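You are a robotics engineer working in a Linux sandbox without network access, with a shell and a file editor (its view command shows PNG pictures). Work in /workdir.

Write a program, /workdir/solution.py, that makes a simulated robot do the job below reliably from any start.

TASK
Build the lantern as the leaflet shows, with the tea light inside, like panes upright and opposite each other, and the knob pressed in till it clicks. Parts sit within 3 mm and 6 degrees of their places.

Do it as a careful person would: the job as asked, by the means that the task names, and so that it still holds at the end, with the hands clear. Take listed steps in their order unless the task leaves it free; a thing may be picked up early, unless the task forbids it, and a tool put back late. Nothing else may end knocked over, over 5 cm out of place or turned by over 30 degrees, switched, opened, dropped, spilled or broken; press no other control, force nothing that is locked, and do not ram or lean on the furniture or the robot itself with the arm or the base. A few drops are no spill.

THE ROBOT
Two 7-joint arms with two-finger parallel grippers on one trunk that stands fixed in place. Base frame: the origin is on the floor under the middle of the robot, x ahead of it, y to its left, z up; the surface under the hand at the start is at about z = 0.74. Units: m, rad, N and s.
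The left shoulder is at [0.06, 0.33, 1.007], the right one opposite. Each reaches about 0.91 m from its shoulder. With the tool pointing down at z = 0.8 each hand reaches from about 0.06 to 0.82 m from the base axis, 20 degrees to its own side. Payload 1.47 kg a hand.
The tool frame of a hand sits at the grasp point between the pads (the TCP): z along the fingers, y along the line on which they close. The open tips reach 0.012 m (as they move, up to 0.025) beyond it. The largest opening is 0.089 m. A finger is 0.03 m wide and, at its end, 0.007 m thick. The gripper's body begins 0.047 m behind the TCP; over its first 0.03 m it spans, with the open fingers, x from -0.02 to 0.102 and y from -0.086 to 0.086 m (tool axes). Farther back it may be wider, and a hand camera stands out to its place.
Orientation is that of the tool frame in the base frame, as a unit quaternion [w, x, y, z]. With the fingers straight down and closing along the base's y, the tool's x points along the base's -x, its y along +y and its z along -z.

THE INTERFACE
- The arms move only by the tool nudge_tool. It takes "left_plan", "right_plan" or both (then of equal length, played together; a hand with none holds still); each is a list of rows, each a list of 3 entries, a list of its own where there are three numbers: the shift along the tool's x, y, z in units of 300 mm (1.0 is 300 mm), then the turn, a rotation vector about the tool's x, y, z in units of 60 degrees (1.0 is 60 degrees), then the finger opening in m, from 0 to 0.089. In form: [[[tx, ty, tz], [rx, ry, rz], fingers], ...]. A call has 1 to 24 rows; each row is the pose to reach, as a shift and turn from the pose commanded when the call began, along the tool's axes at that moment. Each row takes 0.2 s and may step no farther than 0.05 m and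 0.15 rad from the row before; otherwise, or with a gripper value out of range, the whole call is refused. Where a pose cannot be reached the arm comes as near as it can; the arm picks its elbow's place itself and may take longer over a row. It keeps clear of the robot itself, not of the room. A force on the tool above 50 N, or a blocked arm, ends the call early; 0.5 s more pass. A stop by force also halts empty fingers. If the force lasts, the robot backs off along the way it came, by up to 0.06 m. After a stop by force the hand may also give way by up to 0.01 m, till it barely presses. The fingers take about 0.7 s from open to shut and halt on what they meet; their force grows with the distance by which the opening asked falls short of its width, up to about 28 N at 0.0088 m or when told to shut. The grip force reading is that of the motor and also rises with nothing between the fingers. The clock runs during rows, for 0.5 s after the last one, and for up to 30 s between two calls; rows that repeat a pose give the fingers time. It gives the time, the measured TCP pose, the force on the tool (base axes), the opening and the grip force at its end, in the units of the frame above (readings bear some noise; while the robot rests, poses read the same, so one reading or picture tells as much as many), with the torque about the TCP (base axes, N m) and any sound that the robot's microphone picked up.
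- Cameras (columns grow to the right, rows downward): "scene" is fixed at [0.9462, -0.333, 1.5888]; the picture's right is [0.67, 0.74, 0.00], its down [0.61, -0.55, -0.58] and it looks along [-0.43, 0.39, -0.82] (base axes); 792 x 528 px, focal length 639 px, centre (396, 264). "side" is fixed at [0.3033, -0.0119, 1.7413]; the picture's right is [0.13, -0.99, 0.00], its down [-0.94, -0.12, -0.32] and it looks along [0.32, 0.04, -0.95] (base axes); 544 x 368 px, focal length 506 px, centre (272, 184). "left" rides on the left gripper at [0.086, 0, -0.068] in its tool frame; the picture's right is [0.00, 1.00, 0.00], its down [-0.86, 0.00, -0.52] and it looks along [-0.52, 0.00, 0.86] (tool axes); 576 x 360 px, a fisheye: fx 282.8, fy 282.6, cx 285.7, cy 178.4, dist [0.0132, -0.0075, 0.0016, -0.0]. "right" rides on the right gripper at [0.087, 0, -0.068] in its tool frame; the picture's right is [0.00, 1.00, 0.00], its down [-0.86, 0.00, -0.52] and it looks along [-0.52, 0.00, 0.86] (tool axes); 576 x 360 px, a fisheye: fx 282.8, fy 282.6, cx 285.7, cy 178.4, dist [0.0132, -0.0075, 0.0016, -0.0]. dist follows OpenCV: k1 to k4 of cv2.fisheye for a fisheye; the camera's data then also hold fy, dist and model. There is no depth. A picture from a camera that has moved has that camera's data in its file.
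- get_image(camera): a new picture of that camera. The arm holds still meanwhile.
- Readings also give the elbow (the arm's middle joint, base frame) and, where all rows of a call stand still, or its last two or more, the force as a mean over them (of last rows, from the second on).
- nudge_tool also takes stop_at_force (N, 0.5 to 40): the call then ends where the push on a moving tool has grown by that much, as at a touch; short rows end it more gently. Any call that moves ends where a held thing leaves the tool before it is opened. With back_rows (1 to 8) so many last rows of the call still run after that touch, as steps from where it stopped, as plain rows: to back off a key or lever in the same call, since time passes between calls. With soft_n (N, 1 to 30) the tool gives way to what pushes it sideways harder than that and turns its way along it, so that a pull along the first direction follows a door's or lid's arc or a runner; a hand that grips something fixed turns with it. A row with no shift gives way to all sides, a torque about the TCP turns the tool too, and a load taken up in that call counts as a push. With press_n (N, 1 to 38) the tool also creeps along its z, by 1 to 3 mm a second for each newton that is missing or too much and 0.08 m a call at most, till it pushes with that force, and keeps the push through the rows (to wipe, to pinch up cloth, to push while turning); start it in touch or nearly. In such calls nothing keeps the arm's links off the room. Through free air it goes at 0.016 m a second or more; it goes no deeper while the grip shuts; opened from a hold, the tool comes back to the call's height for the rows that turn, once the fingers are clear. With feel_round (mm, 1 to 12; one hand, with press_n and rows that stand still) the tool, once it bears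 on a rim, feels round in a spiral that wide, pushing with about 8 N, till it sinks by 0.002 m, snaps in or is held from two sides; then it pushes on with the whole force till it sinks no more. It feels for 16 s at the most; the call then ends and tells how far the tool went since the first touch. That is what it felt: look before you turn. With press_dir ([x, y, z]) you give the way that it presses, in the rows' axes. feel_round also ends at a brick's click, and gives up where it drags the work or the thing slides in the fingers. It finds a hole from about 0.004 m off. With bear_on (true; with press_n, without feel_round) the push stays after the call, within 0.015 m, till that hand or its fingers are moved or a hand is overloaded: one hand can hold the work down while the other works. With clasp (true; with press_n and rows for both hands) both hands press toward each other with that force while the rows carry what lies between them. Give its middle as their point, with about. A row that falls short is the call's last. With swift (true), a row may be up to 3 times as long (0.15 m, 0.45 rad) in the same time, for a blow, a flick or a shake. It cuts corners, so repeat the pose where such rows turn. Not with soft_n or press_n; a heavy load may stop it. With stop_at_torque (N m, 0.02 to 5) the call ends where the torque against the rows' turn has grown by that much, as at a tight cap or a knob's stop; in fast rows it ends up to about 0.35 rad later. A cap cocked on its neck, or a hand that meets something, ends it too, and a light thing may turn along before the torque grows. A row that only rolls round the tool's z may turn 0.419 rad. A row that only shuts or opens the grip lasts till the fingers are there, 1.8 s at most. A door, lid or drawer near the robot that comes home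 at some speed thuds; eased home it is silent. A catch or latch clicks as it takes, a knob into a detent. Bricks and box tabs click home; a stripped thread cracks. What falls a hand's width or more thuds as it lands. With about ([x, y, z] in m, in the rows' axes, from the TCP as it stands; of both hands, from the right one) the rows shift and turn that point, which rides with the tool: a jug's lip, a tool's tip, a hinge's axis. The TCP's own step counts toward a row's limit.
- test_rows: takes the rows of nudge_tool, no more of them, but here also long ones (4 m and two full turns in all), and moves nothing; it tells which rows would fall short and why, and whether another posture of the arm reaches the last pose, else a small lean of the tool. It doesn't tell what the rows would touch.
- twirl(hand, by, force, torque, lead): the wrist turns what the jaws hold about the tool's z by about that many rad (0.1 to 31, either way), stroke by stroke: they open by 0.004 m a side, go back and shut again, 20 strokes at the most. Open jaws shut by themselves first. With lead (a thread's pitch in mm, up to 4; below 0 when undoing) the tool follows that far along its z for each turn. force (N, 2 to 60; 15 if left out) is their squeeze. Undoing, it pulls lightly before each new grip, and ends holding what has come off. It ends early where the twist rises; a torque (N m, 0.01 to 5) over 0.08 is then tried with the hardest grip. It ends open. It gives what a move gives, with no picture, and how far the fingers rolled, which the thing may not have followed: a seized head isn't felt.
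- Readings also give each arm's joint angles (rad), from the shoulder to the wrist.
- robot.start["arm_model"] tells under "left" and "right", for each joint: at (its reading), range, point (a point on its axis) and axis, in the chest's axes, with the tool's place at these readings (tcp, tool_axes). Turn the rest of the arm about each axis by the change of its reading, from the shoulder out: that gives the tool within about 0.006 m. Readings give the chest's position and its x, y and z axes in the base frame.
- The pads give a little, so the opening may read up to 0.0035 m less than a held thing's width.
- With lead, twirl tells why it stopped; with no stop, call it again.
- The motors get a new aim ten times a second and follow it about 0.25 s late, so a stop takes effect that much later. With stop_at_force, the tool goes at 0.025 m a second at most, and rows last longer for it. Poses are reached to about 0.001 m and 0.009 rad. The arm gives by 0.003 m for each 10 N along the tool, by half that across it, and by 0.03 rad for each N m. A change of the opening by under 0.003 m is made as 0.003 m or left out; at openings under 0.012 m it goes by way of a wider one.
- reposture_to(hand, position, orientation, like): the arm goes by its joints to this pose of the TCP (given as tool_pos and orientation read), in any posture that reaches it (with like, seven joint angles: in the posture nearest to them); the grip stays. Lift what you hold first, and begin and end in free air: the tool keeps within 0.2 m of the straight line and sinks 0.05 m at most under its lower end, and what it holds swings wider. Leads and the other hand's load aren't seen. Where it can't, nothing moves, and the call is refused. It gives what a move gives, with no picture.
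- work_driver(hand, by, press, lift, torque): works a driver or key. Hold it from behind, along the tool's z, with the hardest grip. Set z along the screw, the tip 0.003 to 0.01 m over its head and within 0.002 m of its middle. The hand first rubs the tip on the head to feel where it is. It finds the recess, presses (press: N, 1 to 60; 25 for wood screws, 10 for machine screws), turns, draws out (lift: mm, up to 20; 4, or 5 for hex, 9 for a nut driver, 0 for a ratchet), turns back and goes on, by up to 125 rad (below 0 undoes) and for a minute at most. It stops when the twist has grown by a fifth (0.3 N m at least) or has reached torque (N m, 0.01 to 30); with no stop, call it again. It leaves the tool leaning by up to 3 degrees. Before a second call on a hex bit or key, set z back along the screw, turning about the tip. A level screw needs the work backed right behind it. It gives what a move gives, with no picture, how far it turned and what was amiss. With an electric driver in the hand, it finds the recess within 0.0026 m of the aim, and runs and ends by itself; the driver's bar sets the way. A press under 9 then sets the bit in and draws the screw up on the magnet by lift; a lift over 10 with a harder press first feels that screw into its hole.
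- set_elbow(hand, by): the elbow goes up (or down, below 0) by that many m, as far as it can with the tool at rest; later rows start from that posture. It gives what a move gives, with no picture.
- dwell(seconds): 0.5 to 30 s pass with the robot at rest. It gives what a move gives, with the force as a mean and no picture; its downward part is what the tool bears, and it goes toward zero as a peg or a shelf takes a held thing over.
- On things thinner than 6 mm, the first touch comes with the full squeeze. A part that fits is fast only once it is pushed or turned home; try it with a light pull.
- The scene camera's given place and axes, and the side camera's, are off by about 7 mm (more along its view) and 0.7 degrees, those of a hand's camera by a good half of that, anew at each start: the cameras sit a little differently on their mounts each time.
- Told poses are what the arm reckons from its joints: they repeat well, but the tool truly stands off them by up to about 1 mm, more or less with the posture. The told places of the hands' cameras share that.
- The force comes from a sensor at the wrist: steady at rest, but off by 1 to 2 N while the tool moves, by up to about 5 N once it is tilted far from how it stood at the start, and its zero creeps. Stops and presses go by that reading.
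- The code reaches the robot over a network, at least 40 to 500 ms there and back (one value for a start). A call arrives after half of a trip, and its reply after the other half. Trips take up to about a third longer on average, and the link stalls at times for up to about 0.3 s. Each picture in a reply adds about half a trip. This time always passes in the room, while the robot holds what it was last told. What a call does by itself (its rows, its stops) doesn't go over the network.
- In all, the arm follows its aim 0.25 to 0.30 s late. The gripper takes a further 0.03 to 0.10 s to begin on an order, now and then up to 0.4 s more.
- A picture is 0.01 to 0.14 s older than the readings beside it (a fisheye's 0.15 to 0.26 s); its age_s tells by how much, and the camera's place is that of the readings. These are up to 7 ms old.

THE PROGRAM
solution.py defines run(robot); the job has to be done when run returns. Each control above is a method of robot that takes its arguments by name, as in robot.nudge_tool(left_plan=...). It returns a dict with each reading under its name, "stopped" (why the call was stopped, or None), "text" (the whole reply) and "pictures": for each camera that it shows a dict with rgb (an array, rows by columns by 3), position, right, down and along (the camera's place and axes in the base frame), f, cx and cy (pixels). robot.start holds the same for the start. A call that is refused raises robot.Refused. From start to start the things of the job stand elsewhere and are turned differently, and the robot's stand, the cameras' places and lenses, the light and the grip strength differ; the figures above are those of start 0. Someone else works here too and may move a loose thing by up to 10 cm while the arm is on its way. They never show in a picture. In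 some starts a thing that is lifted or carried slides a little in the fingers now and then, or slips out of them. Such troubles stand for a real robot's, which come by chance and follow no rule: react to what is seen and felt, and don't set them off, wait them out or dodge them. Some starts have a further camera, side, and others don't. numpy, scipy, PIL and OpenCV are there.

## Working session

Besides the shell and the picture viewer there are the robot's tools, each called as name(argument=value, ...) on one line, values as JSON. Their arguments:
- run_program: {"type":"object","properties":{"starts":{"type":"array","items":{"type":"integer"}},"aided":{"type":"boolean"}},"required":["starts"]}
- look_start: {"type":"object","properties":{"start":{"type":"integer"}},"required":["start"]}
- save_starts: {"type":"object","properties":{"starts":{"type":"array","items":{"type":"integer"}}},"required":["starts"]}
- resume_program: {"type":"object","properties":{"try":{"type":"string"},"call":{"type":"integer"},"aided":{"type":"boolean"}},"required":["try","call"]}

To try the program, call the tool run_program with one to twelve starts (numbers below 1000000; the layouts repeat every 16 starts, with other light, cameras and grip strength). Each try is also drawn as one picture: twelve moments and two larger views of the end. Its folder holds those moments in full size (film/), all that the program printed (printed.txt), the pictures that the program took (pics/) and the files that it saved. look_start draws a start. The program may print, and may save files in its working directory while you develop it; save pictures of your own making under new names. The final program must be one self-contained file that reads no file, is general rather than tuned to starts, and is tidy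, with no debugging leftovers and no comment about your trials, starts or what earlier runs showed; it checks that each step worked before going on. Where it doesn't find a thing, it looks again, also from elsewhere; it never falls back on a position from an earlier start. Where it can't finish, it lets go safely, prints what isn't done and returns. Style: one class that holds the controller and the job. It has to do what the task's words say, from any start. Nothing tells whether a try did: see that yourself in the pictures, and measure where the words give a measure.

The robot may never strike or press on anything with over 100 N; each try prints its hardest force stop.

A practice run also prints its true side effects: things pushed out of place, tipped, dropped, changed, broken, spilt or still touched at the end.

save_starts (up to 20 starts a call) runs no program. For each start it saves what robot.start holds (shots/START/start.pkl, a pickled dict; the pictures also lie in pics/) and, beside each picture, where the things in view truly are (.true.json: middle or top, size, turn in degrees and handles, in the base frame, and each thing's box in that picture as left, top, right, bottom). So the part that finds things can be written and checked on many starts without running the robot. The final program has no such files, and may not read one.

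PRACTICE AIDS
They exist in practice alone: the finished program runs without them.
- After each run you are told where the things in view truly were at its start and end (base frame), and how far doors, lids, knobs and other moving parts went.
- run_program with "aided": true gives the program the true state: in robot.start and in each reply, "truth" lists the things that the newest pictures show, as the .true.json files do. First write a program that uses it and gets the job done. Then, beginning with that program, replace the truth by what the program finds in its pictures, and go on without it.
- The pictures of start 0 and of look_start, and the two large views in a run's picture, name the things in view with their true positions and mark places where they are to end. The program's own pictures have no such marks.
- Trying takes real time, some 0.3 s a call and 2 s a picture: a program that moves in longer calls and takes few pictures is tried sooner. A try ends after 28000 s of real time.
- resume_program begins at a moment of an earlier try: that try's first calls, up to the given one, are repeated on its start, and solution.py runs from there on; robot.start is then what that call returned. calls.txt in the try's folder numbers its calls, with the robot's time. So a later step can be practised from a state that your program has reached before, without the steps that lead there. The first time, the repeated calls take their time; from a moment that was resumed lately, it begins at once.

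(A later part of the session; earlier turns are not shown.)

```bash
cd /workdir; cat src/30_vision.py src/40_arm.py
```

```text
FINGER = shape((slab(30, 7, -19, 0, (0, 3.5)), BLACK, BLACK), (slab(30, 12.5, -43, -19, (0, 6.25)), BLACK, BLACK),
               (slab(30, 16, -43, -42, (0, 8)) + slab(30, 43, -70, -62, (0, 21.5)), BLACK, BLACK))
PALM = shape((slab(42, 104, -80, -47), BLACK, BLACK), (slab(84, 116, -160, -75, corner=20), BLACK, BLACK),
             (slab(32, 50, -135, -80, (-50, 0)), BLACK, BLACK), (lathed((52, -300), (52, -160), sides=8), BLACK, BLACK))
CAMERA = shape((slab(84, 70, -115, -47, (62, 0)), BLACK, BLACK))


def gripper(tool, opening, camera=True):
    finger = pose((0, opening / 2, finger_tip(opening)))
    pieces = [(FINGER, tool @ finger), (FINGER, tool @ yawed(180) @ finger), (PALM, tool)] + [(CAMERA, tool)] * camera
    return [Record(shape=form, pose=where) for form, where in pieces]


def sigmoid(x):
    return 1 / (1 + np.exp(-np.clip(x, -30, 30)))


def read_colours(view, rgb):
    """Gives a view its picture, balanced on the table's colour, and each pixel's likeness to each material."""
    height, width = rgb.shape[:2]
    eye = view.pose[:3, 3]
    rays = rays_of(view, np.stack(np.mgrid[1:height:3, 1:width:3][::-1], -1))
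    hidden = np.isfinite(cast(view.rig, eye, rays.reshape(-1, 3))[0]).reshape(rays.shape[:2])
    hidden |= rays @ view.pose[:3, 2] < 0.5
    ground = eye + rays * ((TABLE - eye[2]) / np.minimum(rays[..., 2:], -0.01))
    smooth = cv2.GaussianBlur(rgb.astype(np.float32), (0, 0), 0.8) + 0.5
    logs = np.log(smooth[1::3, 1::3])
    chroma, tint = logs[..., ::2] - logs[..., 1:2], np.array([0.02, -0.1])
    bare = ~hidden & (logs[..., 1] > np.percentile(logs[..., 1], 90) - 0.9)
    near = bare & (abs(ground[..., 0] - 570) < 200) & (abs(ground[..., 1]) < 600)
    for window in (0.11, 0.05, 0.03):
        alike = norm(chroma - tint, axis=-1) < window
        alike &= near if (near & alike).sum() > 300 else bare
        tint = np.median(chroma[alike], 0) if alike.any() else tint
    table = np.exp((np.median(logs[..., 1][alike]) if alike.any() else 5) + np.insert(tint, 1, 0)).astype(np.float32)
    view.image = rgb / table
    view.hidden = cv2.resize(ndimage.binary_dilation(hidden).astype(np.uint8), (width, height)) > 0
    logs = np.log(smooth / table + 0.05)
    level = logs[..., 1]
    r, b = logs[..., 0] - level, logs[..., 2] - level
    red, green = sigmoid((r + 0.55 * b - 0.27) / 0.025), sigmoid((-r - 0.15 * b - 0.07) / 0.015)
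    brass = sigmoid((-b - 0.39) / 0.03) * sigmoid((level + 0.95) / 0.08) * (1 - green)
    wood = sigmoid((r - 0.3 * b - 0.125) / 0.018) * (1 - red) * (1 - green) * (1 - brass)
    pale = sigmoid((level - 3 * b - 3.45 * r + 0.48) / 0.08)
    black = sigmoid((-level - 1.75) / 0.12)
    plain = np.clip(1 - wood - red - green - brass, 0, 1) * sigmoid((level + 1) / 0.1)
    weight = cv2.resize(plain, None, fx=0.25, fy=0.25, interpolation=cv2.INTER_AREA) + 1e-4
    around = cv2.GaussianBlur(weight * cv2.resize(level, weight.shape[::-1]), (0, 0), 7) / cv2.GaussianBlur(weight, (0, 0), 7)
    white = plain * sigmoid((level - cv2.resize(around, (width, height)) + 3 * (r + b) - 0.14) / 0.05)
    view.belief = np.stack([wood * pale, wood * (1 - pale) * (1 - black), red, green, white, brass, plain, black], -1)


def in_picture(view, pixels, margin=4):
    return ((pixels > margin) & (pixels < np.array(view.image.shape[1::-1]) - 1 - margin)).all(-1)


def look_up(table, pixels, *channel):
    columns = np.clip(pixels[..., 0].round().astype(int), 0, table.shape[1] - 1)
    return table[(np.clip(pixels[..., 1].round().astype(int), 0, table.shape[0] - 1), columns, *channel)]


def expected_edges(view, thing, scenery):
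    """The edge samples of a thing that part two materials in a view: points, normals and the two colours."""
    eye, edges = view.pose[:3, 3], thing.shape.edges
    sight = moved(inv(thing.pose), eye) - edges[:, :3]
    first, second = (sight * edges[:, 6:9]).sum(1) > 0, (sight * edges[:, 9:12]).sum(1) > 0
    edges = edges[(first != second) | (first & (edges[:, 12] != edges[:, 13]))]
    points = moved(thing.pose, edges[:, :3])
    pixels = project(view, points)
    along = project(view, moved(thing.pose, edges[:, :3] + 0.2 * edges[:, 3:6])) - pixels
    keep = in_picture(view, pixels, 6)
    points, pixels, normals = points[keep], pixels[keep], unit(along[keep])[:, ::-1] * (1, -1)
    probes = pixels[:, None] + np.array([0, -2.0, -0.5, 0.5, 2.0])[:, None] * normals[:, None]
    depth, colour = (a.reshape(-1, 5) for a in cast(scenery + view.rig, eye, rays_of(view, probes).reshape(-1, 3)))
    keep = ((depth[:, 0] > norm(points - eye, axis=1) - 0.7) & (colour[:, 1] == colour[:, 2])
            & (colour[:, 3] == colour[:, 4]) & (colour[:, 2] != colour[:, 3]) & (colour[:, 2:4].min(1) < PLAIN))
    return points[keep], normals[keep], colour[keep, 2:4]


def trace_edges(view, pixels, normals, colours, reach):
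    """Seeks each edge along its normal: the offset in pixels, its likeness to the one expected, its bright side."""
    steps = np.arange(-reach - 2, reach + 2.1, 0.5)
    line = pixels[:, None] + steps[:, None] * normals[:, None]
    profile = sum(sample(view.image, line + k * normals[:, None, ::-1] * (1, -1)) for k in (-1, 0, 1)) / 3
    slope = ndimage.gaussian_filter1d(profile, 1.3, axis=1, order=1, mode='nearest')
    strength = norm(slope, axis=2)
    before, after = (look_up(view.belief, line, colours[:, k:k + 1]) for k in (0, 1))
    known = colours < PLAIN
    likeness = np.maximum((before[:, :-8] - before[:, 8:]) * known[:, :1], (after[:, 8:] - after[:, :-8]) * known[:, 1:])
    middle = strength[:, 4:-4]
    peaks = (middle >= strength[:, 3:-5]) & (middle >= strength[:, 5:-3])
    score = np.clip(likeness, 0, 1) * peaks * np.sqrt(middle) * np.exp(-0.5 * (steps[4:-4] / (reach + 1)) ** 2)
    rows, best = np.arange(len(pixels)), score.argmax(1)
    a, b, c = (strength[rows, best + k] for k in (3, 4, 5))
    offset = steps[best + 4] + 0.25 * np.clip((a - c) / np.minimum(a - 2 * b + c, -1e-9), -1, 1)
    return offset, (likeness * peaks)[rows, best], np.sign(slope[rows, best + 4].sum(1))


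def fit(group, scenery, views, spread, reaches=(6, 3, 2), axes=None, mount=None):
    """Moves a group of things as one until their edges lie on those in the views.

    spread is the doubt about the present pose: shifts and turns in the given axes. With mount, the
    camera's seat on the hand is adjusted as well. Returns the share of edge samples that agree.
    """
    if axes is None:
        axes = pose(moved(group[0].pose, group[0].shape.middle))
    scenery = group + [thing for thing in scenery if not among(thing, group)]
    starts = [inv(axes) @ thing.pose for thing in group]
    stiffness = 1 / np.r_[spread, 0.3, (4, 4, 8, 0.8, 0.8, 0.8) if mount is not None else [1e-6] * 6] ** 2
    state, support = np.zeros(13), 0.0
    for reach in reaches:
        centre, marks = axes @ pose(state[:3], state[3:6]), []
        for view in views:
            found = [expected_edges(view, thing, scenery) for thing in group]
            points, normals, colours = (np.concatenate(column) for column in zip(*found))
            if len(points) > 3:
                pixels = project(view, points)
                offset, likeness, bright = trace_edges(view, pixels, normals, colours, reach)
                marks.append((view, moved(inv(centre), points), normals, (pixels * normals).sum(1) + offset,
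                              np.clip(likeness * 2 - 0.3, 0, 1), bright))
        if not marks:
            return 0.0
        for scale in np.geomspace(reach / 2, reach / 5, 4):
            matrix, vector, agree = np.diag(stiffness), -stiffness * state, []
            for view, local, normals, seen, trust, bright in marks:
                points = moved(centre, local)
                across = (project(view, points + 0.1 * np.eye(4, 3, -1)[:, None]) * normals).sum(2)
                miss, gradient = seen - across[0] - state[6] * bright, (across[1:] - across[0]).T / 0.1
                levers = [np.radians(np.cross(points - about[:3, 3], gradient)) for about in (centre, view.pose)]
                rows = np.c_[gradient @ axes[:3, :3], levers[0] @ axes[:3, :3], bright,
                             -gradient @ view.pose[:3, :3], -levers[1] @ view.pose[:3, :3]]
                weight = trust / (1 + (miss / scale) ** 2) ** 1.5 * min(1, 25 / len(miss)) / 0.2 ** 2
                matrix += rows.T @ (rows * weight[:, None])
                vector += rows.T @ (miss * weight)
                agree.append((trust > 0.3) & (abs(miss) < 1.1))
            state += np.linalg.solve(matrix, vector)
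            centre, support = axes @ pose(state[:3], state[3:6]), np.concatenate(agree)
            for view in views if mount is not None else ():
                view.pose = view.told @ mount @ pose(state[7:10], state[10:])
        for thing, start in zip(group, starts):
            thing.pose = centre @ start
    if mount is not None:
        mount[:] = mount @ pose(state[7:10], state[10:])
    return support.sum() / (len(support) + 4)


def visible(view, points, scenery):
    sight = points - view.pose[:3, 3]
    return in_picture(view, project(view, points)) & (
        cast(scenery + view.rig, view.pose[:3, 3], unit(sight))[0] > norm(sight, axis=1) - 1)


def filling(thing, scenery, views):
    """The share of a thing's visible skin that has the colour it should have, and how much of its skin shows in all."""
    chosen = np.flatnonzero(thing.shape.tints < PLAIN)[:250]
    points, total, count = moved(thing.pose, thing.shape.skin[chosen]), 0.0, 1.0
    for view in views:
        facing = -(unit(points - view.pose[:3, 3]) * (thing.shape.normals[chosen] @ thing.pose[:3, :3].T)).sum(1)
        weight = np.clip(facing, 0, 1) * visible(view, points, scenery + [thing])
        total += weight @ look_up(view.belief, project(view, points), thing.shape.tints[chosen])
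        count += weight.sum()
    return total / count, count / len(chosen)


def carve(views, known, height, step=4.0):
    """For each material and each cell over the table that the known things don't hide: how well all views agree on it."""
    low, high = (340, -560, TABLE + 2), (860, 660, TABLE + height)
    cells = np.stack(np.meshgrid(*[np.arange(a, b, step, np.float32) for a, b in zip(low, high)], indexing='ij'), -1)
    points = cells.reshape(-1, 3)
    total, count = np.zeros((len(points), PLAIN), np.float32), np.zeros(len(points), np.float32)
    for view in views:
        shown = np.stack([cv2.dilate(view.belief[..., k], np.ones((3, 3))) for k in range(PLAIN)], -1)
        evidence = np.log(np.minimum(shown + 0.2 * (1 - view.belief[..., PLAIN:BLACK]) + 0.02, 1))
        rays = rays_of(view, 3.0 * np.stack(np.indices(view.hidden[::3, ::3].shape)[::-1], -1))
        depth = ndimage.minimum_filter(cast(known, view.pose[:3, 3], rays.reshape(-1, 3))[0].reshape(rays.shape[:2]), 2)
        ranges = norm(points - view.pose[:3, 3], axis=1)
        near = np.flatnonzero(ranges < 600)
        pixels = project(view, points[near])
        seen = in_picture(view, pixels, 1) & ~look_up(view.hidden, pixels) & (ranges[near] < look_up(depth, pixels / 3))
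        total[near[seen]] += look_up(evidence, pixels[seen])
        count[near[seen]] += 1
    agreement = np.exp(total / np.maximum(count, 1)[:, None]) * (count[:, None] >= 2)
    return Record(points=points, agreement=agreement, size=np.array(cells.shape[:3]), low=np.array(low), step=step)


def outline_scores(form, poses, views):
    """For many poses of a shape: how well its outline parts its own colour from the rest in the views."""
    probes, total, count = form.probes, 0.0, 25.0
    colours = probes[:, 15].astype(int)
    for view in views:
        eye = np.einsum('hji,hj->hi', poses[:, :3, :3], view.pose[:3, 3] - poses[:, :3, 3])
        first, second = (eye @ n.T > (n * probes[:, 6:9]).sum(1) for n in (probes[:, 9:12], probes[:, 12:15]))
        rows, columns = np.nonzero(np.where(probes[:, 16] > 0, first, first != second) & (norm(eye, axis=1) < 620)[:, None])
        inner, outer = (project(view, (probes[:, k:k + 3] @ poses[:, :3, :3].transpose(0, 2, 1))[rows, columns]
                                + poses[rows, :3, 3]) for k in (0, 3))
        seen = in_picture(view, outer, 1) & ~look_up(view.hidden, inner)
        own = look_up(view.belief, inner, colours[columns])
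        total += np.bincount(rows, seen * own * (1 - 0.9 * look_up(view.belief, outer, colours[columns])), len(poses))
        count += np.bincount(rows, seen, len(poses))
    return total / count


def propose(space, name, attitudes):
    """Poses at which a thing lies within carved space; attitudes are (turn, height of its origin or None)."""
    form = shape_of(name, attitudes[0][0])
    tints = sorted(set(form.tints[form.tints < PLAIN]), key=lambda tint: -(form.skin[form.tints == tint] @ attitudes[0][0][2, :3]).max())
    strides = np.array([space.size[1] * space.size[2], space.size[2], 1])
    seeds = np.flatnonzero(space.agreement[:, tints[0]] > 0.3)
    cells, poses, scores = np.stack(np.unravel_index(seeds, space.size), 1), [np.zeros((0, 4, 4))], [[]]
    for turn, height in attitudes:
        skin, shown = moved(turn, form.skin), form.normals @ turn[2, :3] > -0.5
        own = np.flatnonzero(shown & (form.tints == tints[0]))
        crown = own[norm((skin[own] - (*skin.mean(0)[:2], skin[own, 2].max() - 7)) * (0.1, 0.1, 1), axis=1).argmin()]
        inner = np.concatenate([np.flatnonzero(shown & (form.tints == tint))[:50 // len(tints)] for tint in tints])
        origins = space.points[seeds] - skin[crown]
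        if height is None:
            chosen = np.flatnonzero(origins[:, 2] + skin[:, 2].min() > TABLE - 5)
            chosen = chosen[::len(chosen) * len(attitudes) // 600000 + 1]
        else:
            chosen = np.flatnonzero(abs(origins[:, 2] - height) <= space.step / 2)
            origins[:, 2] = height
        at = cells[chosen, None] + ((skin[inner] - skin[crown]) / space.step).round().astype(int)
        score = space.agreement[np.clip(at, 0, space.size - 1) @ strides, form.tints[inner]].mean(1)
        poses.append(np.tile(turn, ((score > 0.25).sum(), 1, 1)))
        poses[-1][:, :3, 3] = origins[chosen[score > 0.25]]
        scores.append(score[score > 0.25])
    scores = np.concatenate(scores)
    return np.concatenate(poses)[np.argsort(-scores - 0.25 * np.random.default_rng(0).random(len(scores)))[:20000]]


def best_poses(form, poses, views, count, jitter):
    """The few distinct poses that suit the views best, each improved by random trials of the given size."""
    draw, scores, result = np.random.default_rng(0), outline_scores(form, poses, views), []
    middles = poses[:, :3, :3] @ form.middle + poses[:, :3, 3]
    while len(result) < count and len(scores) and scores.max() > 0.08:
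        best = poses[scores.argmax()]
        scores[norm(middles - moved(best, form.middle), axis=1) < 14] = 0
        for size in (1, 0.7, 0.4):
            steps = np.r_[np.zeros((1, 6)), draw.normal(size=(50, 6))] * jitter * size
            trials, middle = np.tile(np.eye(4), (len(steps), 1, 1)), pose(moved(best, form.middle))
            trials[:, :3, :3], trials[:, :3, 3] = Rotation.from_rotvec(steps[:, 3:], degrees=True).as_matrix(), steps[:, :3]
            trials = middle @ trials @ inv(middle) @ best
            marks = outline_scores(form, trials, views)
            best = trials[marks.argmax()]
        result.append((marks.max(), best))
    return [best for _, best in sorted(result, key=lambda entry: -entry[0])]


def groove_turn(post, scenery, views):
    """The turn about a post's length that brings its own x and y onto its two grooved faces, and how sure that is."""
    across, heights, marks = np.arange(-6.5, 6.6, 0.5), np.arange(8, 100, 4.0), np.zeros(4)
    face = np.stack(np.broadcast_arrays(9.0, across, heights[:, None]), -1)
    for view, side in itertools.product(views, range(4)):
        frame = post.pose @ yawed(90 * side)
        points = moved(frame, face)
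        sight = moved(inv(frame), view.pose[:3, 3]) - (9, 0, 70)
        clear = visible(view, points[:, 3::10].reshape(-1, 3), scenery).reshape(len(heights), -1).all(1)
        pixels = project(view, points[clear])
        if clear.sum() >= 8 and sight[0] > 0.15 * norm(sight):
            profile = np.log(np.maximum(sample(view.image, pixels), 0) + 0.05)
            flanks = profile[:, :5].mean(1, keepdims=True) + profile[:, -5:].mean(1, keepdims=True)
            stripe = norm(np.median(profile[:, 8:-8] - flanks / 2, 0), axis=1).max()
            width = norm(pixels[:, -1] - pixels[:, 0], axis=1).mean()
            marks[side] += np.clip(np.log(stripe / 0.25 + 1e-3), -1, 1) * min(1, width / 16) ** 2
    pairs = marks + np.roll(marks, -1)
    return 90 * pairs.argmax(), pairs.max() - np.sort(pairs)[-2]


def upside_down(pane, scenery, views):
    """Whether a pane's motif points down. Star and tree are both open beside their foot and solid beside their tip."""
    marks = []
    for height in (36, 68):
        points = moved(pane.pose, [(x, 0, z) for x in (-10.5, -9.5, 9.5, 10.5) for z in (height - 0.7, height + 0.7)])
        marks.append(sum(np.mean(visible(view, points, scenery) * (look_up(view.belief, project(view, points), pane.shape.tints[0]) - 0.5))
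                         * abs(unit(view.pose[:3, 3] - points[0]) @ pane.pose[:3, 1]) for view in views))
    return marks[0] > marks[1] + 0.15


def arm_of(start, hand):
    """The arm's kinematic chain in the base frame."""
    model, chest = start['arm_model'][hand], pose(np.array(start['chest position']) * 1000)
    chest[:3, :3] = np.array(start['chest axes']).T
    tool = pose(np.array(model['tcp']) * 1000)
    tool[:3, :3] = Rotation.from_matrix(np.array(model['tool_axes']).T).as_matrix()
    return Record(at=np.array(model['at']), limits=np.array(model['range']), tool=chest @ tool,
                  points=moved(chest, np.array(model['point']) * 1000), axes=unit(np.array(model['axis']) @ chest[:3, :3].T))


def forward(arm, joints):
    """Tool poses, joint places and joint axes for rows of joint angles."""
    turn, shift, points, axes = np.tile(np.eye(3), (len(joints), 1, 1)), 0, [], []
    for k in range(7):
        points.append(turn @ arm.points[k] + shift)
        axes.append(turn @ arm.axes[k])
        cross, angle = np.cross(np.eye(3), arm.axes[k]), (joints[:, k] - arm.at[k])[:, None, None]
        turn = turn @ (np.eye(3) + np.sin(angle) * cross + (1 - np.cos(angle)) * (cross @ cross))
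        shift = points[-1] - turn @ arm.points[k]
    tools = np.tile(np.eye(4), (len(joints), 1, 1))
    tools[:, :3, :3], tools[:, :3, 3] = turn @ arm.tool[:3, :3], turn @ arm.tool[:3, 3] + shift
    return tools, np.stack(points, 1), np.stack(axes, 1)


def limbs(arm, joints):
    """For rows of joint angles: balls (x, y, z, radius) that fill the arm, the hand and its camera."""
    tools, points, axes = forward(arm, joints)
    knots = np.stack([points[:, 0], points[:, 2], points[:, 3], points[:, 4] + 342 * axes[:, 4], points[:, 4],
                      points[:, 6] + 97 * axes[:, 6], points[:, 6], tools[:, :3] @ (0, 0, -90, 1),
                      tools[:, :3] @ (86, 0, -75, 1), tools[:, :3, 3]], 1)
    radii = np.broadcast_to(np.array([85, 85, 85, 75, 75, 70, 55, 55, 35, 25])[:, None], (len(joints), 10, 1))
    return ndimage.zoom(np.concatenate([knots, radii], 2), (1, 4.6, 1), order=1)


def solve_from(arm, goals, joints):
    """Joint angles for tool poses, sought from the given ones; rows are NaN where a pose is out of easy reach."""
    joints, ease = joints.copy(), np.array([1, 1, 0.05, 1, 0.6, 1, 1])
    for _ in range(22):
        tools, points, axes = forward(arm, joints)
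        miss = np.c_[(goals - tools)[:, :3, 3] / 300,
                     np.radians(turn_of(goals[:, :3, :3] @ tools[:, :3, :3].transpose(0, 2, 1)))]
        rates = np.concatenate([np.cross(axes, tools[:, None, :3, 3] - points) / 300, axes], 2) * ease[:, None]
        step = ease * (rates @ np.linalg.solve(rates.transpose(0, 2, 1) @ rates + 3e-4 * np.eye(6), miss[..., None]))[..., 0]
        joints += step / np.maximum(1, abs(step).max(1, keepdims=True) / 0.4)
        joints[:, 3] = np.maximum(joints[:, 3], 0.5)
    good = (norm(miss, axis=1) < 0.003) & (joints[:, 3] > 0.62)
    good &= ((joints > arm.limits[:, 0] + 0.12) & (joints < arm.limits[:, 1] - 0.12)).all(1)
    return np.where(good[:, None], joints, np.nan)


def solve(arm, goals):
    """Joint angles for tool poses with the elbow up, trying a few postures in turn."""
    result = np.full((len(goals), 7), np.nan)
    outward = goals[:, :3, 3] - 200 * goals[:, :3, 2] - arm.points[0]
    for swivel, wrist in ((0, 0), (0, 1.1), (0, -1.1), (0.6, 0), (-0.6, 0)):
        todo = np.flatnonzero(np.isnan(result[:, 0]) & (norm(outward, axis=1) < 790))
        if len(todo):
            joints = np.tile([0, 0.3, swivel, 1.7, wrist, 1.0, 0], (len(todo), 1))
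            joints[:, 0] = np.arctan2(outward[todo, 1], outward[todo, 0]) * np.sign(arm.axes[0, 2]) - swivel
            tools, _, axes = forward(arm, joints)
            twist = Rotation.from_matrix(goals[todo, :3, :3] @ tools[:, :3, :3].transpose(0, 2, 1)).as_quat(True)
            joints[:, 6] = 2 * np.arctan2((twist[:, :3] * axes[:, 6]).sum(1), twist[:, 3])
            result[todo] = solve_from(arm, goals[todo], joints)
    return result


def strain(joints):
    """The cost of postures: stretched, twisted or near the end of the wrist's turn."""
    return (25 * np.maximum(0, 0.95 - joints[..., 3]) + 5 * abs(joints[..., 2]) + 3 * abs(joints[..., 4])
            + 15 * np.maximum(0, abs(joints[..., 6]) - 2.5))


def downward(yaw, pitch=0, at=(0, 0, 0)):
    """A tool pose with the fingers down; at yaw 0 its camera is on the robot's side."""
    return yawed(yaw, at) @ pose(turn=(0, 180 + pitch, 0))


def lean_of(tools):
    return np.degrees(np.arccos(np.clip(-tools[..., 2, 2], -1, 1)))


def thinned(way, shift, turn):
    """Poses picked from a dense way, with steps up to the given sizes, and shorter ones near its ends."""
    left = np.cumsum(np.r_[0, norm(np.diff(way[::-1, :3, 3], axis=0), axis=1)])[::-1]
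    picked = [way[0]]
    for before, tool, rest in zip(way, way[1:], left[1:]):
        longest = min(shift, 12 + 0.4 * min(rest, left[0] - rest))
        if norm((tool - picked[-1])[:3, 3]) > longest or norm(turn_of(inv(tool) @ picked[-1])) > turn:
            picked.append(before)
    return picked[1:] + [way[-1]]


def gap_between(pieces, obstacles, limit=30.0):
    """The least distance from some things to the table and to other things."""
    gap = limit
    for piece in pieces:
        form, centre = piece.shape, moved(piece.pose, piece.shape.middle)
        if centre[2] - form.radius < TABLE + gap:
            gap = min(gap, (form.skin @ piece.pose[2, :3]).min() + piece.pose[2, 3] - TABLE)
        for other in obstacles:
            if norm(moved(other.pose, other.shape.middle) - centre) < form.radius + other.shape.radius + gap:
                points = moved(inv(piece.pose) @ other.pose, other.shape.skin)
                points = points[((points > form.low - limit) & (points < form.high + limit)).all(1)]
                gap = min(gap, distance(form, points).min()) if len(points) else gap
    return gap


def overreach(pieces):
    """How far things reach into the back of the table, where the leaflet and the boxes stand."""
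    points = np.vstack([moved(piece.pose, piece.shape.skin[:150]) for piece in pieces])
    return max(0, (points[:, 0] - 770 - 0.35 * (points[:, 2] - TABLE))[points[:, 2] < TABLE + 290].max(initial=0))
```

```bash
cd /workdir; cat src/50_class.py
```

```text
class LanternBuilder:
    """Drives the robot through the leaflet. A step that goes wrong raises RuntimeError and is begun afresh."""

    def __init__(self, robot):
        self.robot, self.reading = robot, robot.start
        self.arms = {hand: arm_of(robot.start, hand) for hand in HANDS}
        self.aim = {hand: self.tool(hand) for hand in HANDS}
        self.jaws = {hand: min(89.0, self.width(hand)) for hand in HANDS}
        self.mount = {hand: np.eye(4) for hand in HANDS}
        self.held, self.errand, self.dice = dict.fromkeys(HANDS), None, np.random.default_rng(0)
        self.things, self.homes, self.base, self.focus = [], [], None, None
        self.calibrated = self.surveyed = self.settled = self.clicked = self.finished = False
        self.slots = [Record(kind=name, pose=where, part=None) for name, where in LEAFLET]
        self.setbacks = [0] * (len(self.slots) + 1)

    # ---- Readings and motion

    def tool(self, hand):
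        result = pose(np.array(self.reading[hand + '_tool_pos']) * 1000)
        result[:3, :3] = Rotation.from_quat(np.roll(self.reading[hand + '_orientation'], -1)).as_matrix()
        return result

    def width(self, hand):
        return self.reading[hand + '_width'] * 1000

    def joints(self, hand):
        return np.array(self.reading[hand + '_joint angles'])

    def note(self, hand, reading, goal):
        """Takes in the reply to a move. Returns whether the hand got to its goal."""
        self.reading = reading
        self.clicked |= 'snap' in reading['text'] or 'click' in reading['text']
        error = inv(goal) @ self.tool(hand)
        arrived = not reading['stopped'] and norm(error[:3, 3]) < 4 and norm(turn_of(error)) < 2.5
        self.aim[hand] = goal @ pose(error[:3, 3] / 2, turn_of(error) / 2) if arrived else self.tool(hand)
        for side, part in self.held.items():
            if part is not None:
                part.pose = self.tool(side) @ part.grip
                part.shape, self.focus = shape_of(part.kind, part.pose), part.pose[:2, 3]
                if self.width(side) < max(part.width - 6, part.width / 3):
                    self.held[side], self.things = None, self.scenery(part)
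                    raise RuntimeError(f'the {part.kind} slipped out of the fingers')
        return arrived

    def follow(self, hand, way, **options):
        """Leads a hand through a list of poses. Returns whether it got to the last."""
        for first in range(0, len(way), 24):
            rows = inv(self.aim[hand]) @ np.array(way[first:first + 24])
            plan = [[(row[:3, 3] / 300).tolist(), (turn_of(row) / 60).tolist(), self.jaws[hand] / 1000] for row in rows]
            reading = self.robot.nudge_tool(**{hand + '_plan': plan}, **options)
            if not self.note(hand, reading, self.aim[hand] @ rows[-1]):
                return False
        return True

    def line(self, start, goal, step):
        turn, shift = turn_of(inv(start) @ goal), (goal - start)[:3, 3]
        count = int(max(norm(shift) / step, norm(turn) / 6)) + 1
        return [pose(shift * share) @ start @ pose(turn=turn * share) for share in np.arange(1, count + 1) / count]

    def straight(self, hand, goal, step=15, **options):
        way = self.line(self.aim[hand], goal, step)
        return self.follow(hand, way + way[-1:] * (not options), **options)

    def set_jaws(self, hand, opening):
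        self.jaws[hand] = float(opening)
        self.follow(hand, [self.aim[hand]] * 3)

    # ---- Keeping clear

    def scenery(self, without=None):
        return [thing for thing in self.things if thing is not without]

    def obstacles(self, hand, without=None):
        other = other_hand(hand)
        return [thing for thing in self.scenery(without) if thing is not self.held[hand]] + gripper(
            self.tool(other), self.width(other))

    def clearance(self, hand, tool, opening):
        part = self.held[hand]
        load = [Record(shape=part.shape, pose=raised(-sag) @ tool @ part.grip) for sag in {0, KINDS[part.kind].sag}] if part else []
        return gap_between(gripper(tool, self.width(hand) if part else opening) + load, self.obstacles(hand))

    def elbow_room(self, hand, joints, drop=0):
        """For rows of joint angles: the gap to the other arm, also when that has sunk by drop."""
        other = other_hand(hand)
        theirs = limbs(self.arms[other], self.joints(other)[None])[0]
        theirs, own = np.vstack([theirs - (0, 0, drop * share, 0) for share in (0, 0.5, 1)]), limbs(self.arms[hand], joints)[:, :, None]
        return (norm(own[..., :3] - theirs[:, :3], axis=-1) - own[..., 3] - theirs[:, 3]).min((1, 2))

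    def route(self, hand, goal, berth):
        """The lowest way to a pose that gives all things a berth, as tool poses; None if there is none."""
        arm, start, now = self.arms[hand], self.tool(hand), self.joints(hand)
        ends = np.r_[solve(arm, goal[None]), solve_from(arm, goal[None], now[None])]
        costs = np.nan_to_num(strain(ends) + 2 * abs(ends - now).max(1), nan=1e9)
        opening = max(self.width(hand), self.jaws[hand])
        tight = [(tool[:3, 3], self.clearance(hand, tool, opening) - 2) for tool in (start, goal)]
        spill = 25 + max(overreach(gripper(tool, opening)) for tool in (start, goal))
        room = min(5, self.elbow_room(hand, now[None])[0] - 5)

        def clear(tool):
            margin = min(berth, *[gap + 0.25 * norm(tool[:3, 3] - at) for at, gap in tight])
            return self.clearance(hand, tool, opening) >= margin and overreach(gripper(tool, opening)) < spill

        for aside, end in itertools.product((0, 120, 240), ends[np.argsort(costs)][np.sort(costs) < 1e9]):
            for level in min(start[2, 3], goal[2, 3]) + np.array([0, 20, 45, 75, 110, 160, 220, 290]):
                stops = [*self.climb(arm, start, now, level, aside), *self.climb(arm, goal, end, level, aside)[::-1]]
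                if np.isnan(stops).any():
                    continue
                joints = np.vstack([np.linspace(a, b, int(abs(b - a).max() / 0.01) + 2) for a, b in zip(stops, stops[1:])])
                way = forward(arm, joints)[0]
                if self.elbow_room(hand, joints[::4]).min() > room and all(map(clear, thinned(way, 24, 6))):
                    return thinned(way, 45, 8) + [goal, goal]
        return None

    def climb(self, arm, tool, joints, level, aside):
        """Postures that raise a pose to a level, move it aside towards the arm's own side and draw it into reach."""
        shoulder = arm.points[0]
        shift = np.array([0, np.clip(shoulder[1] - tool[1, 3], -aside, aside), max(0, level - tool[2, 3])])
        if not shift.any():
            return [joints]
        inward, count = unit((shoulder - tool[:3, 3]) * (1, 1, 0)), int(norm(shift) // 70) + 1
        trials = np.array([pose(inward * pull + shift * step / count) @ tool
                           for step in range(1, count + 1) for pull in range(0, 150, 15)])
        found = solve_from(arm, trials, np.tile(joints, (len(trials), 1))).reshape(count, -1, 7)
        return [joints, *[postures[np.isnan(postures[:, 0]).argmin()] for postures in found]]

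    def reach(self, hand, goals):
        """Goes to the first of some poses that has a clear way. Returns whether it got to one."""
        for _ in range(3):
            way = next(filter(None, (self.route(hand, goal, berth) for berth in (25, 10, 4) for goal in goals)), None)
            if way is None or self.follow(hand, way):
                return way is not None
            if self.reading['stopped']:
                raise RuntimeError(f'the {hand} hand was held up on its way')
        return False

    def travel(self, hand, goal):
        if not self.reach(hand, [goal]):
            raise RuntimeError(f'the {hand} hand has no clear way')

    def resting_pose(self, hand):
        side = 1 if hand == 'left' else -1
        return downward(180 + 60 * side, 0, (370, 540 * side, TABLE + 320))

    def park(self, hand):
        """Takes an empty hand out of the way; if the other one bars its way, that goes first."""
        for side in (hand, other_hand(hand), hand):
            if self.held[hand] is None and self.held[side] is None and not self.parked(hand):
                self.reach(side, [self.resting_pose(side)])

    def parked(self, hand):
        return norm((self.tool(hand) - self.resting_pose(hand))[:3, 3]) < 20

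    def lift(self, hand, least):
        """Raises the held part straight up until it is clear of all things. The base is only eased off the table."""
        rise = next((rise for rise in range(least, 150, 10) if self.clearance(hand, raised(rise) @ self.aim[hand], 0) > 12), 35)
        self.straight(hand, raised(1 if self.held[hand] is self.base else rise) @ self.aim[hand], 6)

    def withdraw(self):
        """Frees the hands from whatever they are close to, and parks the empty ones."""
        for hand in HANDS:
            if self.held[hand]:
                self.lift(hand, 0)
            elif self.jaws[hand] == 0 or self.clearance(hand, self.tool(hand), self.width(hand)) < 12:
                self.set_jaws(hand, min(89, self.width(hand) + 8))
                self.straight(hand, raised(10) @ self.aim[hand] @ raised(-40), 8)
        for hand in HANDS:
            self.park(hand)

    def unfold(self, hand):
        """Takes an arm that is high above the table to its resting pose, with the elbow up and the wrist untwisted."""
        goal = self.resting_pose(hand)
        with contextlib.suppress(self.robot.Refused):
            self.note(hand, self.robot.reposture_to(
                hand=hand, position=(goal[:3, 3] / 1000).tolist(), like=solve(self.arms[hand], goal[None])[0].tolist(),
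                orientation=np.roll(Rotation.from_matrix(goal[:3, :3]).as_quat(), 1).tolist()), goal)

    # ---- Looking

    def look(self, hand):
        picture = self.robot.get_image(camera=hand)['pictures'][hand]
        told = pose(np.array(picture['position']) * 1000)
        told[:3, :3] = Rotation.from_matrix(np.array([picture[k] for k in ('right', 'down', 'along')]).T).as_matrix()
        view = Record(hand=hand, told=told, pose=told @ self.mount[hand], lens=np.r_[picture['dist'][::-1], 1],
                      focal=np.array([picture['f'], picture['fy']]), centre=np.array([picture['cx'], picture['cy']]),
                      rig=[piece for side in HANDS for piece in gripper(self.tool(side), self.width(side), side != hand)])
        read_colours(view, picture['rgb'])
        return view

    def vantages(self, hand, target, span, pitches=(12, 0, -14), views=(), subject=None, across=(0, 0, 0), floor=0, drop=0):
        """The best few tool poses from which the camera sees a point from about a range.

        It looks from other sides than the views did, and square to the direction across. The subject is in
        plain sight. The hand is no lower than floor, and leaves the other hand room to sink by drop.
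        """
        tools = np.array([downward(yaw, pitch, target) @ pose((-86, 0, 68) - np.array([-0.42, 0, 0.91]) * span * factor)
                          for yaw in range(0, 360, 20) for pitch in pitches for factor in (1, 1.25)])
        postures, eyes = solve(self.arms[hand], tools), tools[:, :3] @ (86, 0, -68, 1)
        costs = strain(postures) + 9 * abs(postures - self.joints(hand)).max(1) + 40 * np.log(norm(eyes - target, axis=1))
        costs += 70 * (unit((eyes - target) * (1, 1, 0)) @ across) ** 2
        room = self.elbow_room(hand, np.nan_to_num(postures), drop)
        costs += np.where(room < 15, np.nan, 0.7 * np.maximum(0, 70 - room))
        for view in views:
            apart = np.degrees(np.arccos(np.clip(unit(eyes - target) @ unit(view.pose[:3, 3] - target), -1, 1)))
            costs += 1.5 * np.maximum(0, 45 - apart)
        for k in np.flatnonzero(np.isfinite(costs)):
            if tools[k, 2, 3] < floor or self.clearance(hand, tools[k], 89) < 30 or overreach(gripper(tools[k], 89)) > 5:
                costs[k] = np.nan
            elif subject is not None:
                rays = moved(subject.pose, subject.shape.skin[:80]) - eyes[k]
                hidden = cast(self.obstacles(hand, subject), eyes[k], unit(rays))[0] < norm(rays, axis=1) - 2
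                weights = np.exp(-norm(rays + eyes[k] - target, axis=1) / 30)
                costs[k] += 120 * hidden @ weights / weights.sum()
        return tools[np.argsort(costs)[:min(6, np.isfinite(costs).sum())]]

    def observe(self, hand, target, spans, views=(), **wishes):
        """The given views and new pictures of a point, from one range after another."""
        views, self.jaws[hand] = list(views), 89.0
        for span in spans:
            if self.reach(hand, self.vantages(hand, target, span, views=views, **wishes)):
                views.append(self.look(hand))
        return views

    def inspect(self, hand, thing, spans=(190, 190), views=()):
        across = thing.pose[:3, :3] @ (0.8 * thing.kind.endswith('pane'), 0, 0.8 * (thing.kind == 'post'))
        return self.observe(hand, moved(thing.pose, thing.shape.middle), spans, views, subject=thing, across=across)

    def stretch(self, hand, point):
        return norm(point[..., :2] - self.arms[hand].points[0, :2], axis=-1)

    def free_hand(self, point):
        """The empty hand that is nearest to a point, with the other one out of its way."""
        hand = min(HANDS, key=lambda side: (self.held[side] is not None, self.stretch(side, point)))
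        self.park(other_hand(hand))
        return hand

    def overview(self, places, spans):
        """Pictures of places on the table from high above."""
        targets = [np.array([x, y, TABLE]) for x, y in places]
        return [view for at in targets for view in self.observe(self.free_hand(at), at, spans, floor=TABLE + min(spans) - 130)]

    def new_thing(self, name, where, doubt):
        return Record(kind=name, shape=shape_of(name, where), pose=where, doubt=doubt)

    def measure(self, thing, views, reaches=(5, 3, 2), doubt=None):
        """Refines a thing's pose. Returns how well it then agrees with the views, from 0 to 1."""
        views = [view for view in views if norm((view.pose - thing.pose)[:3, 3]) < 560]
        support = fit([thing], self.things, views, thing.doubt if doubt is None else doubt, reaches)
        return support * min(1, filling(thing, self.scenery(thing), views)[0] / (0.4 if thing.kind == 'tea light' else 0.65))

    def overlaps(self, thing):
        points = moved(thing.pose, thing.shape.skin[:200])
        return any((distance(other.shape, moved(inv(other.pose), points))
                    < (3 if KINDS[other.kind] is KINDS[thing.kind] else -1)).mean() > 0.25 for other in self.things)

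    def hunches(self, name):
        """Poses at which a thing would be in its slot, or in a row with or under the posts and panes found so far."""
        poses = [self.base.pose @ slot.pose for slot in self.open_slots() if self.base and slot.kind == name]
        for thing in self.things:
            upright = thing.pose[2, 2] > 0.99
            if upright and thing.kind == 'post' and name == 'post block':
                poses += [levelled(thing.pose, TABLE) @ yawed(turn) @ pose((shift, 0, 0))
                          for turn in (0, 90) for shift in range(-104, 105, 52)]
            if upright and thing.kind.endswith('pane') and name == 'pane block':
                poses += [levelled(thing.pose, TABLE) @ yawed(90, (0, shift, 0)) for shift in range(-75, 76, 50)]
            if upright and thing.kind.endswith('pane') and name.endswith('pane'):
                poses += [levelled(thing.pose, TABLE + 5) @ pose((0, shift, 0)) for shift in range(-150, 151, 50)]
        return np.reshape(poses, (-1, 4, 4))

    def search(self, name, families, views, least):
        """Adds those things of a kind that show in the views. Each family holds likely poses and the doubt about them."""
        found = []
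        for poses, doubt in [family for family in families if len(family[0])]:
            form = shape_of(name, poses[0])
            for other in self.things:
                if other.kind in (name, 'frame', 'base') and len(poses):
                    middles = moved(inv(other.pose), poses[:, :3, :3] @ form.middle + poses[:, :3, 3])
                    poses = poses[distance(other.shape, middles) > (8 if other.kind == name or doubt != ANY_WAY else 0)]
            for where in best_poses(form, poses[:2500], views, self.missing(name) + 2, np.minimum(doubt, (2, 2, 2, 5, 5, 5))):
                thing = self.new_thing(name, where, doubt)
                found.append((self.measure(thing, views, (4, 2.5, 2)) - 0.06 * (doubt == ANY_WAY), thing))
        for agreement, thing in sorted(found, key=lambda entry: -entry[0]):
            if self.missing(name) > 0 and agreement > least and not self.overlaps(thing):
                self.things.append(thing)

    def missing(self, name):
        return KINDS[name].count - sum(thing.kind == name for thing in self.things)

    def wanted(self):
        return [name for name, spec in KINDS.items() if spec.rests and self.missing(name) > 0]

    def take_stock(self, views):
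        """Searches for all things that are not known: as they were laid out and, after a mishap, in any attitude."""
        known = list(self.things)
        space = carve(views, known, 200 if known else 132)
        for least in (0.3, 0.36, 0.45):
            for name in self.wanted():
                lean = 2 if name.endswith(' pane') or name == 'knob' else 0.3
                doubt = (3, 3, 0.5, lean, lean, 8)
                self.search(name, [(self.hunches(name), doubt)], views, least)
                if self.missing(name) > 0:
                    self.search(name, [(propose(space, name, KINDS[name].rests), doubt)]
                                + [(propose(space, name, attitudes), ANY_WAY) for attitudes in mishaps(name) if known], views, least)
            for thing in [thing for thing in self.things if not among(thing, known)][::-1]:
                if self.measure(thing, views, (4, 2.5, 2)) < 0.45:
                    self.things = self.scenery(thing)
        for frame in self.loose('frame'):
            if abs(frame.pose[2, 3] - TABLE - 14) < 3 and not among(frame, known):
                self.things = [thing for thing in self.things if thing.kind != 'frame rest']
                self.things.append(self.new_thing('frame rest', raised(-14) @ frame.pose, None))

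    def loose(self, name):
        return [thing for thing in self.things if thing.kind == name and not among(thing, self.lantern()[1:])]

    def confirm_loose(self, views):
        """Forgets the loose things that should show in the views and don't."""
        for thing in [thing for thing in self.things if thing.doubt and not among(thing, self.lantern() + list(self.held.values()))]:
            trial, others = Record(**vars(thing)), self.scenery(thing)
            if filling(thing, others, [view for view in views if norm((view.pose - thing.pose)[:3, 3]) < 480])[1] > 0.4:
                self.things = others
                if self.measure(trial, views) > 0.4:
                    self.things.append(thing)
                    thing.pose = thing.pose if norm((trial.pose - thing.pose)[:3, 3]) < 2 else trial.pose

    def find_lantern(self, views):
        """Measures the lantern anew; if it has been moved, finds its base and takes the parts on it along."""
        group, before = self.lantern(), self.base.pose
        shown = filling(self.base, self.things, views)[1]
        if shown < 0.1 or fit(group, self.things, views, (3, 3, 0.3, 0.1, 0.1, 3)) > 0.45:
            return
        self.things = [thing for thing in self.things if not among(thing, group)]
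        poses = propose(carve(views, self.things, 15), 'base', KINDS['base'].rests)
        found = [before]
        for where in best_poses(SHAPES['base'], poses[norm((poses - before)[:, :3, 3], axis=1) < 140][:2500], views, 3, (3, 3, 0, 0, 0, 3)):
            found.append(min((where @ yawed(turn) for turn in QUARTERS), key=lambda trial: norm(turn_of(inv(before) @ trial))))
        self.things, marks = self.things + group, []
        for where in found:
            carry(group, where)
            marks.append((fit(group, self.things, views, (3, 3, 0.3, 0.1, 0.1, 3)), self.base.pose))
        carry(group, max(marks, key=lambda mark: mark[0])[1])

    def survey(self):
        """Brings the list of things up to date: looks where it last worked, then over ever more of the table."""
        self.withdraw()
        sweeps = [([(x + self.dice.uniform(-15, 15), y) for y in (450, 250, 50, -300, -100)], (400, 400)) for x in (600, 440, 730)]
        views = []
        for places, spans in [([self.focus], (400, 330, 330, 330, 400))] * (self.focus is not None) + sweeps:
            views = views[-14:] + self.overview(places, spans)
            if not self.calibrated:
                self.calibrate(views)
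            if self.base is not None:
                self.find_lantern(views)
                self.confirm_lantern(views)
            self.confirm_loose(views)
            self.take_stock(views)
            self.base = next((thing for thing in self.things if thing.kind == 'base'), None)
            if not self.wanted():
                break
        if self.base is None:
            raise RuntimeError('the base is not to be seen')
        self.surveyed = True

    def lantern(self):
        return [self.base] + [slot.part for slot in self.slots if slot.part is not None]

    def calibrate(self, views):
        """Finds how each camera really sits on its hand, from pictures of the base."""
        space = carve(views, [], 15)
        poses = propose(space, 'base', KINDS['base'].rests)[:2500]
        cells = ((poses[:, :3, 3] + (0, 0, 12) - space.low) / space.step).round().astype(int)
        solid = space.agreement[np.ravel_multi_index(cells.T, space.size, mode='clip'), LIGHT] > 0.4
        found = best_poses(SHAPES['base'], poses[solid], views, 3, (3, 3, 0, 0, 0, 3))
        if not found:
            raise RuntimeError('the base is not to be seen')
        base = self.new_thing('base', found[0], None)
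        for hand in HANDS[::-1]:
            self.park(other_hand(hand))
            close = self.observe(hand, moved(base.pose, (0, 0, 14)), (300, 240, 280, 240, 240), floor=TABLE + 175)
            mount, far = np.eye(4), [view for view in views if view.hand == hand]
            if len(close) < 3 or fit([base], [], close, (8, 8, 0.3, 0.1, 0.1, 4), (14, 9, 5, 3, 2, 2), mount=mount) < 0.75:
                raise RuntimeError('the pictures of the base disagree')
            for view in far:
                view.pose = view.told @ mount
            fit([base], [], close + far, (8, 8, 0.3, 0.1, 0.1, 4), (8, 5, 3, 2, 2), mount=mount)
            self.mount[hand] = mount
            views += close[::2]
        self.calibrated = True
```

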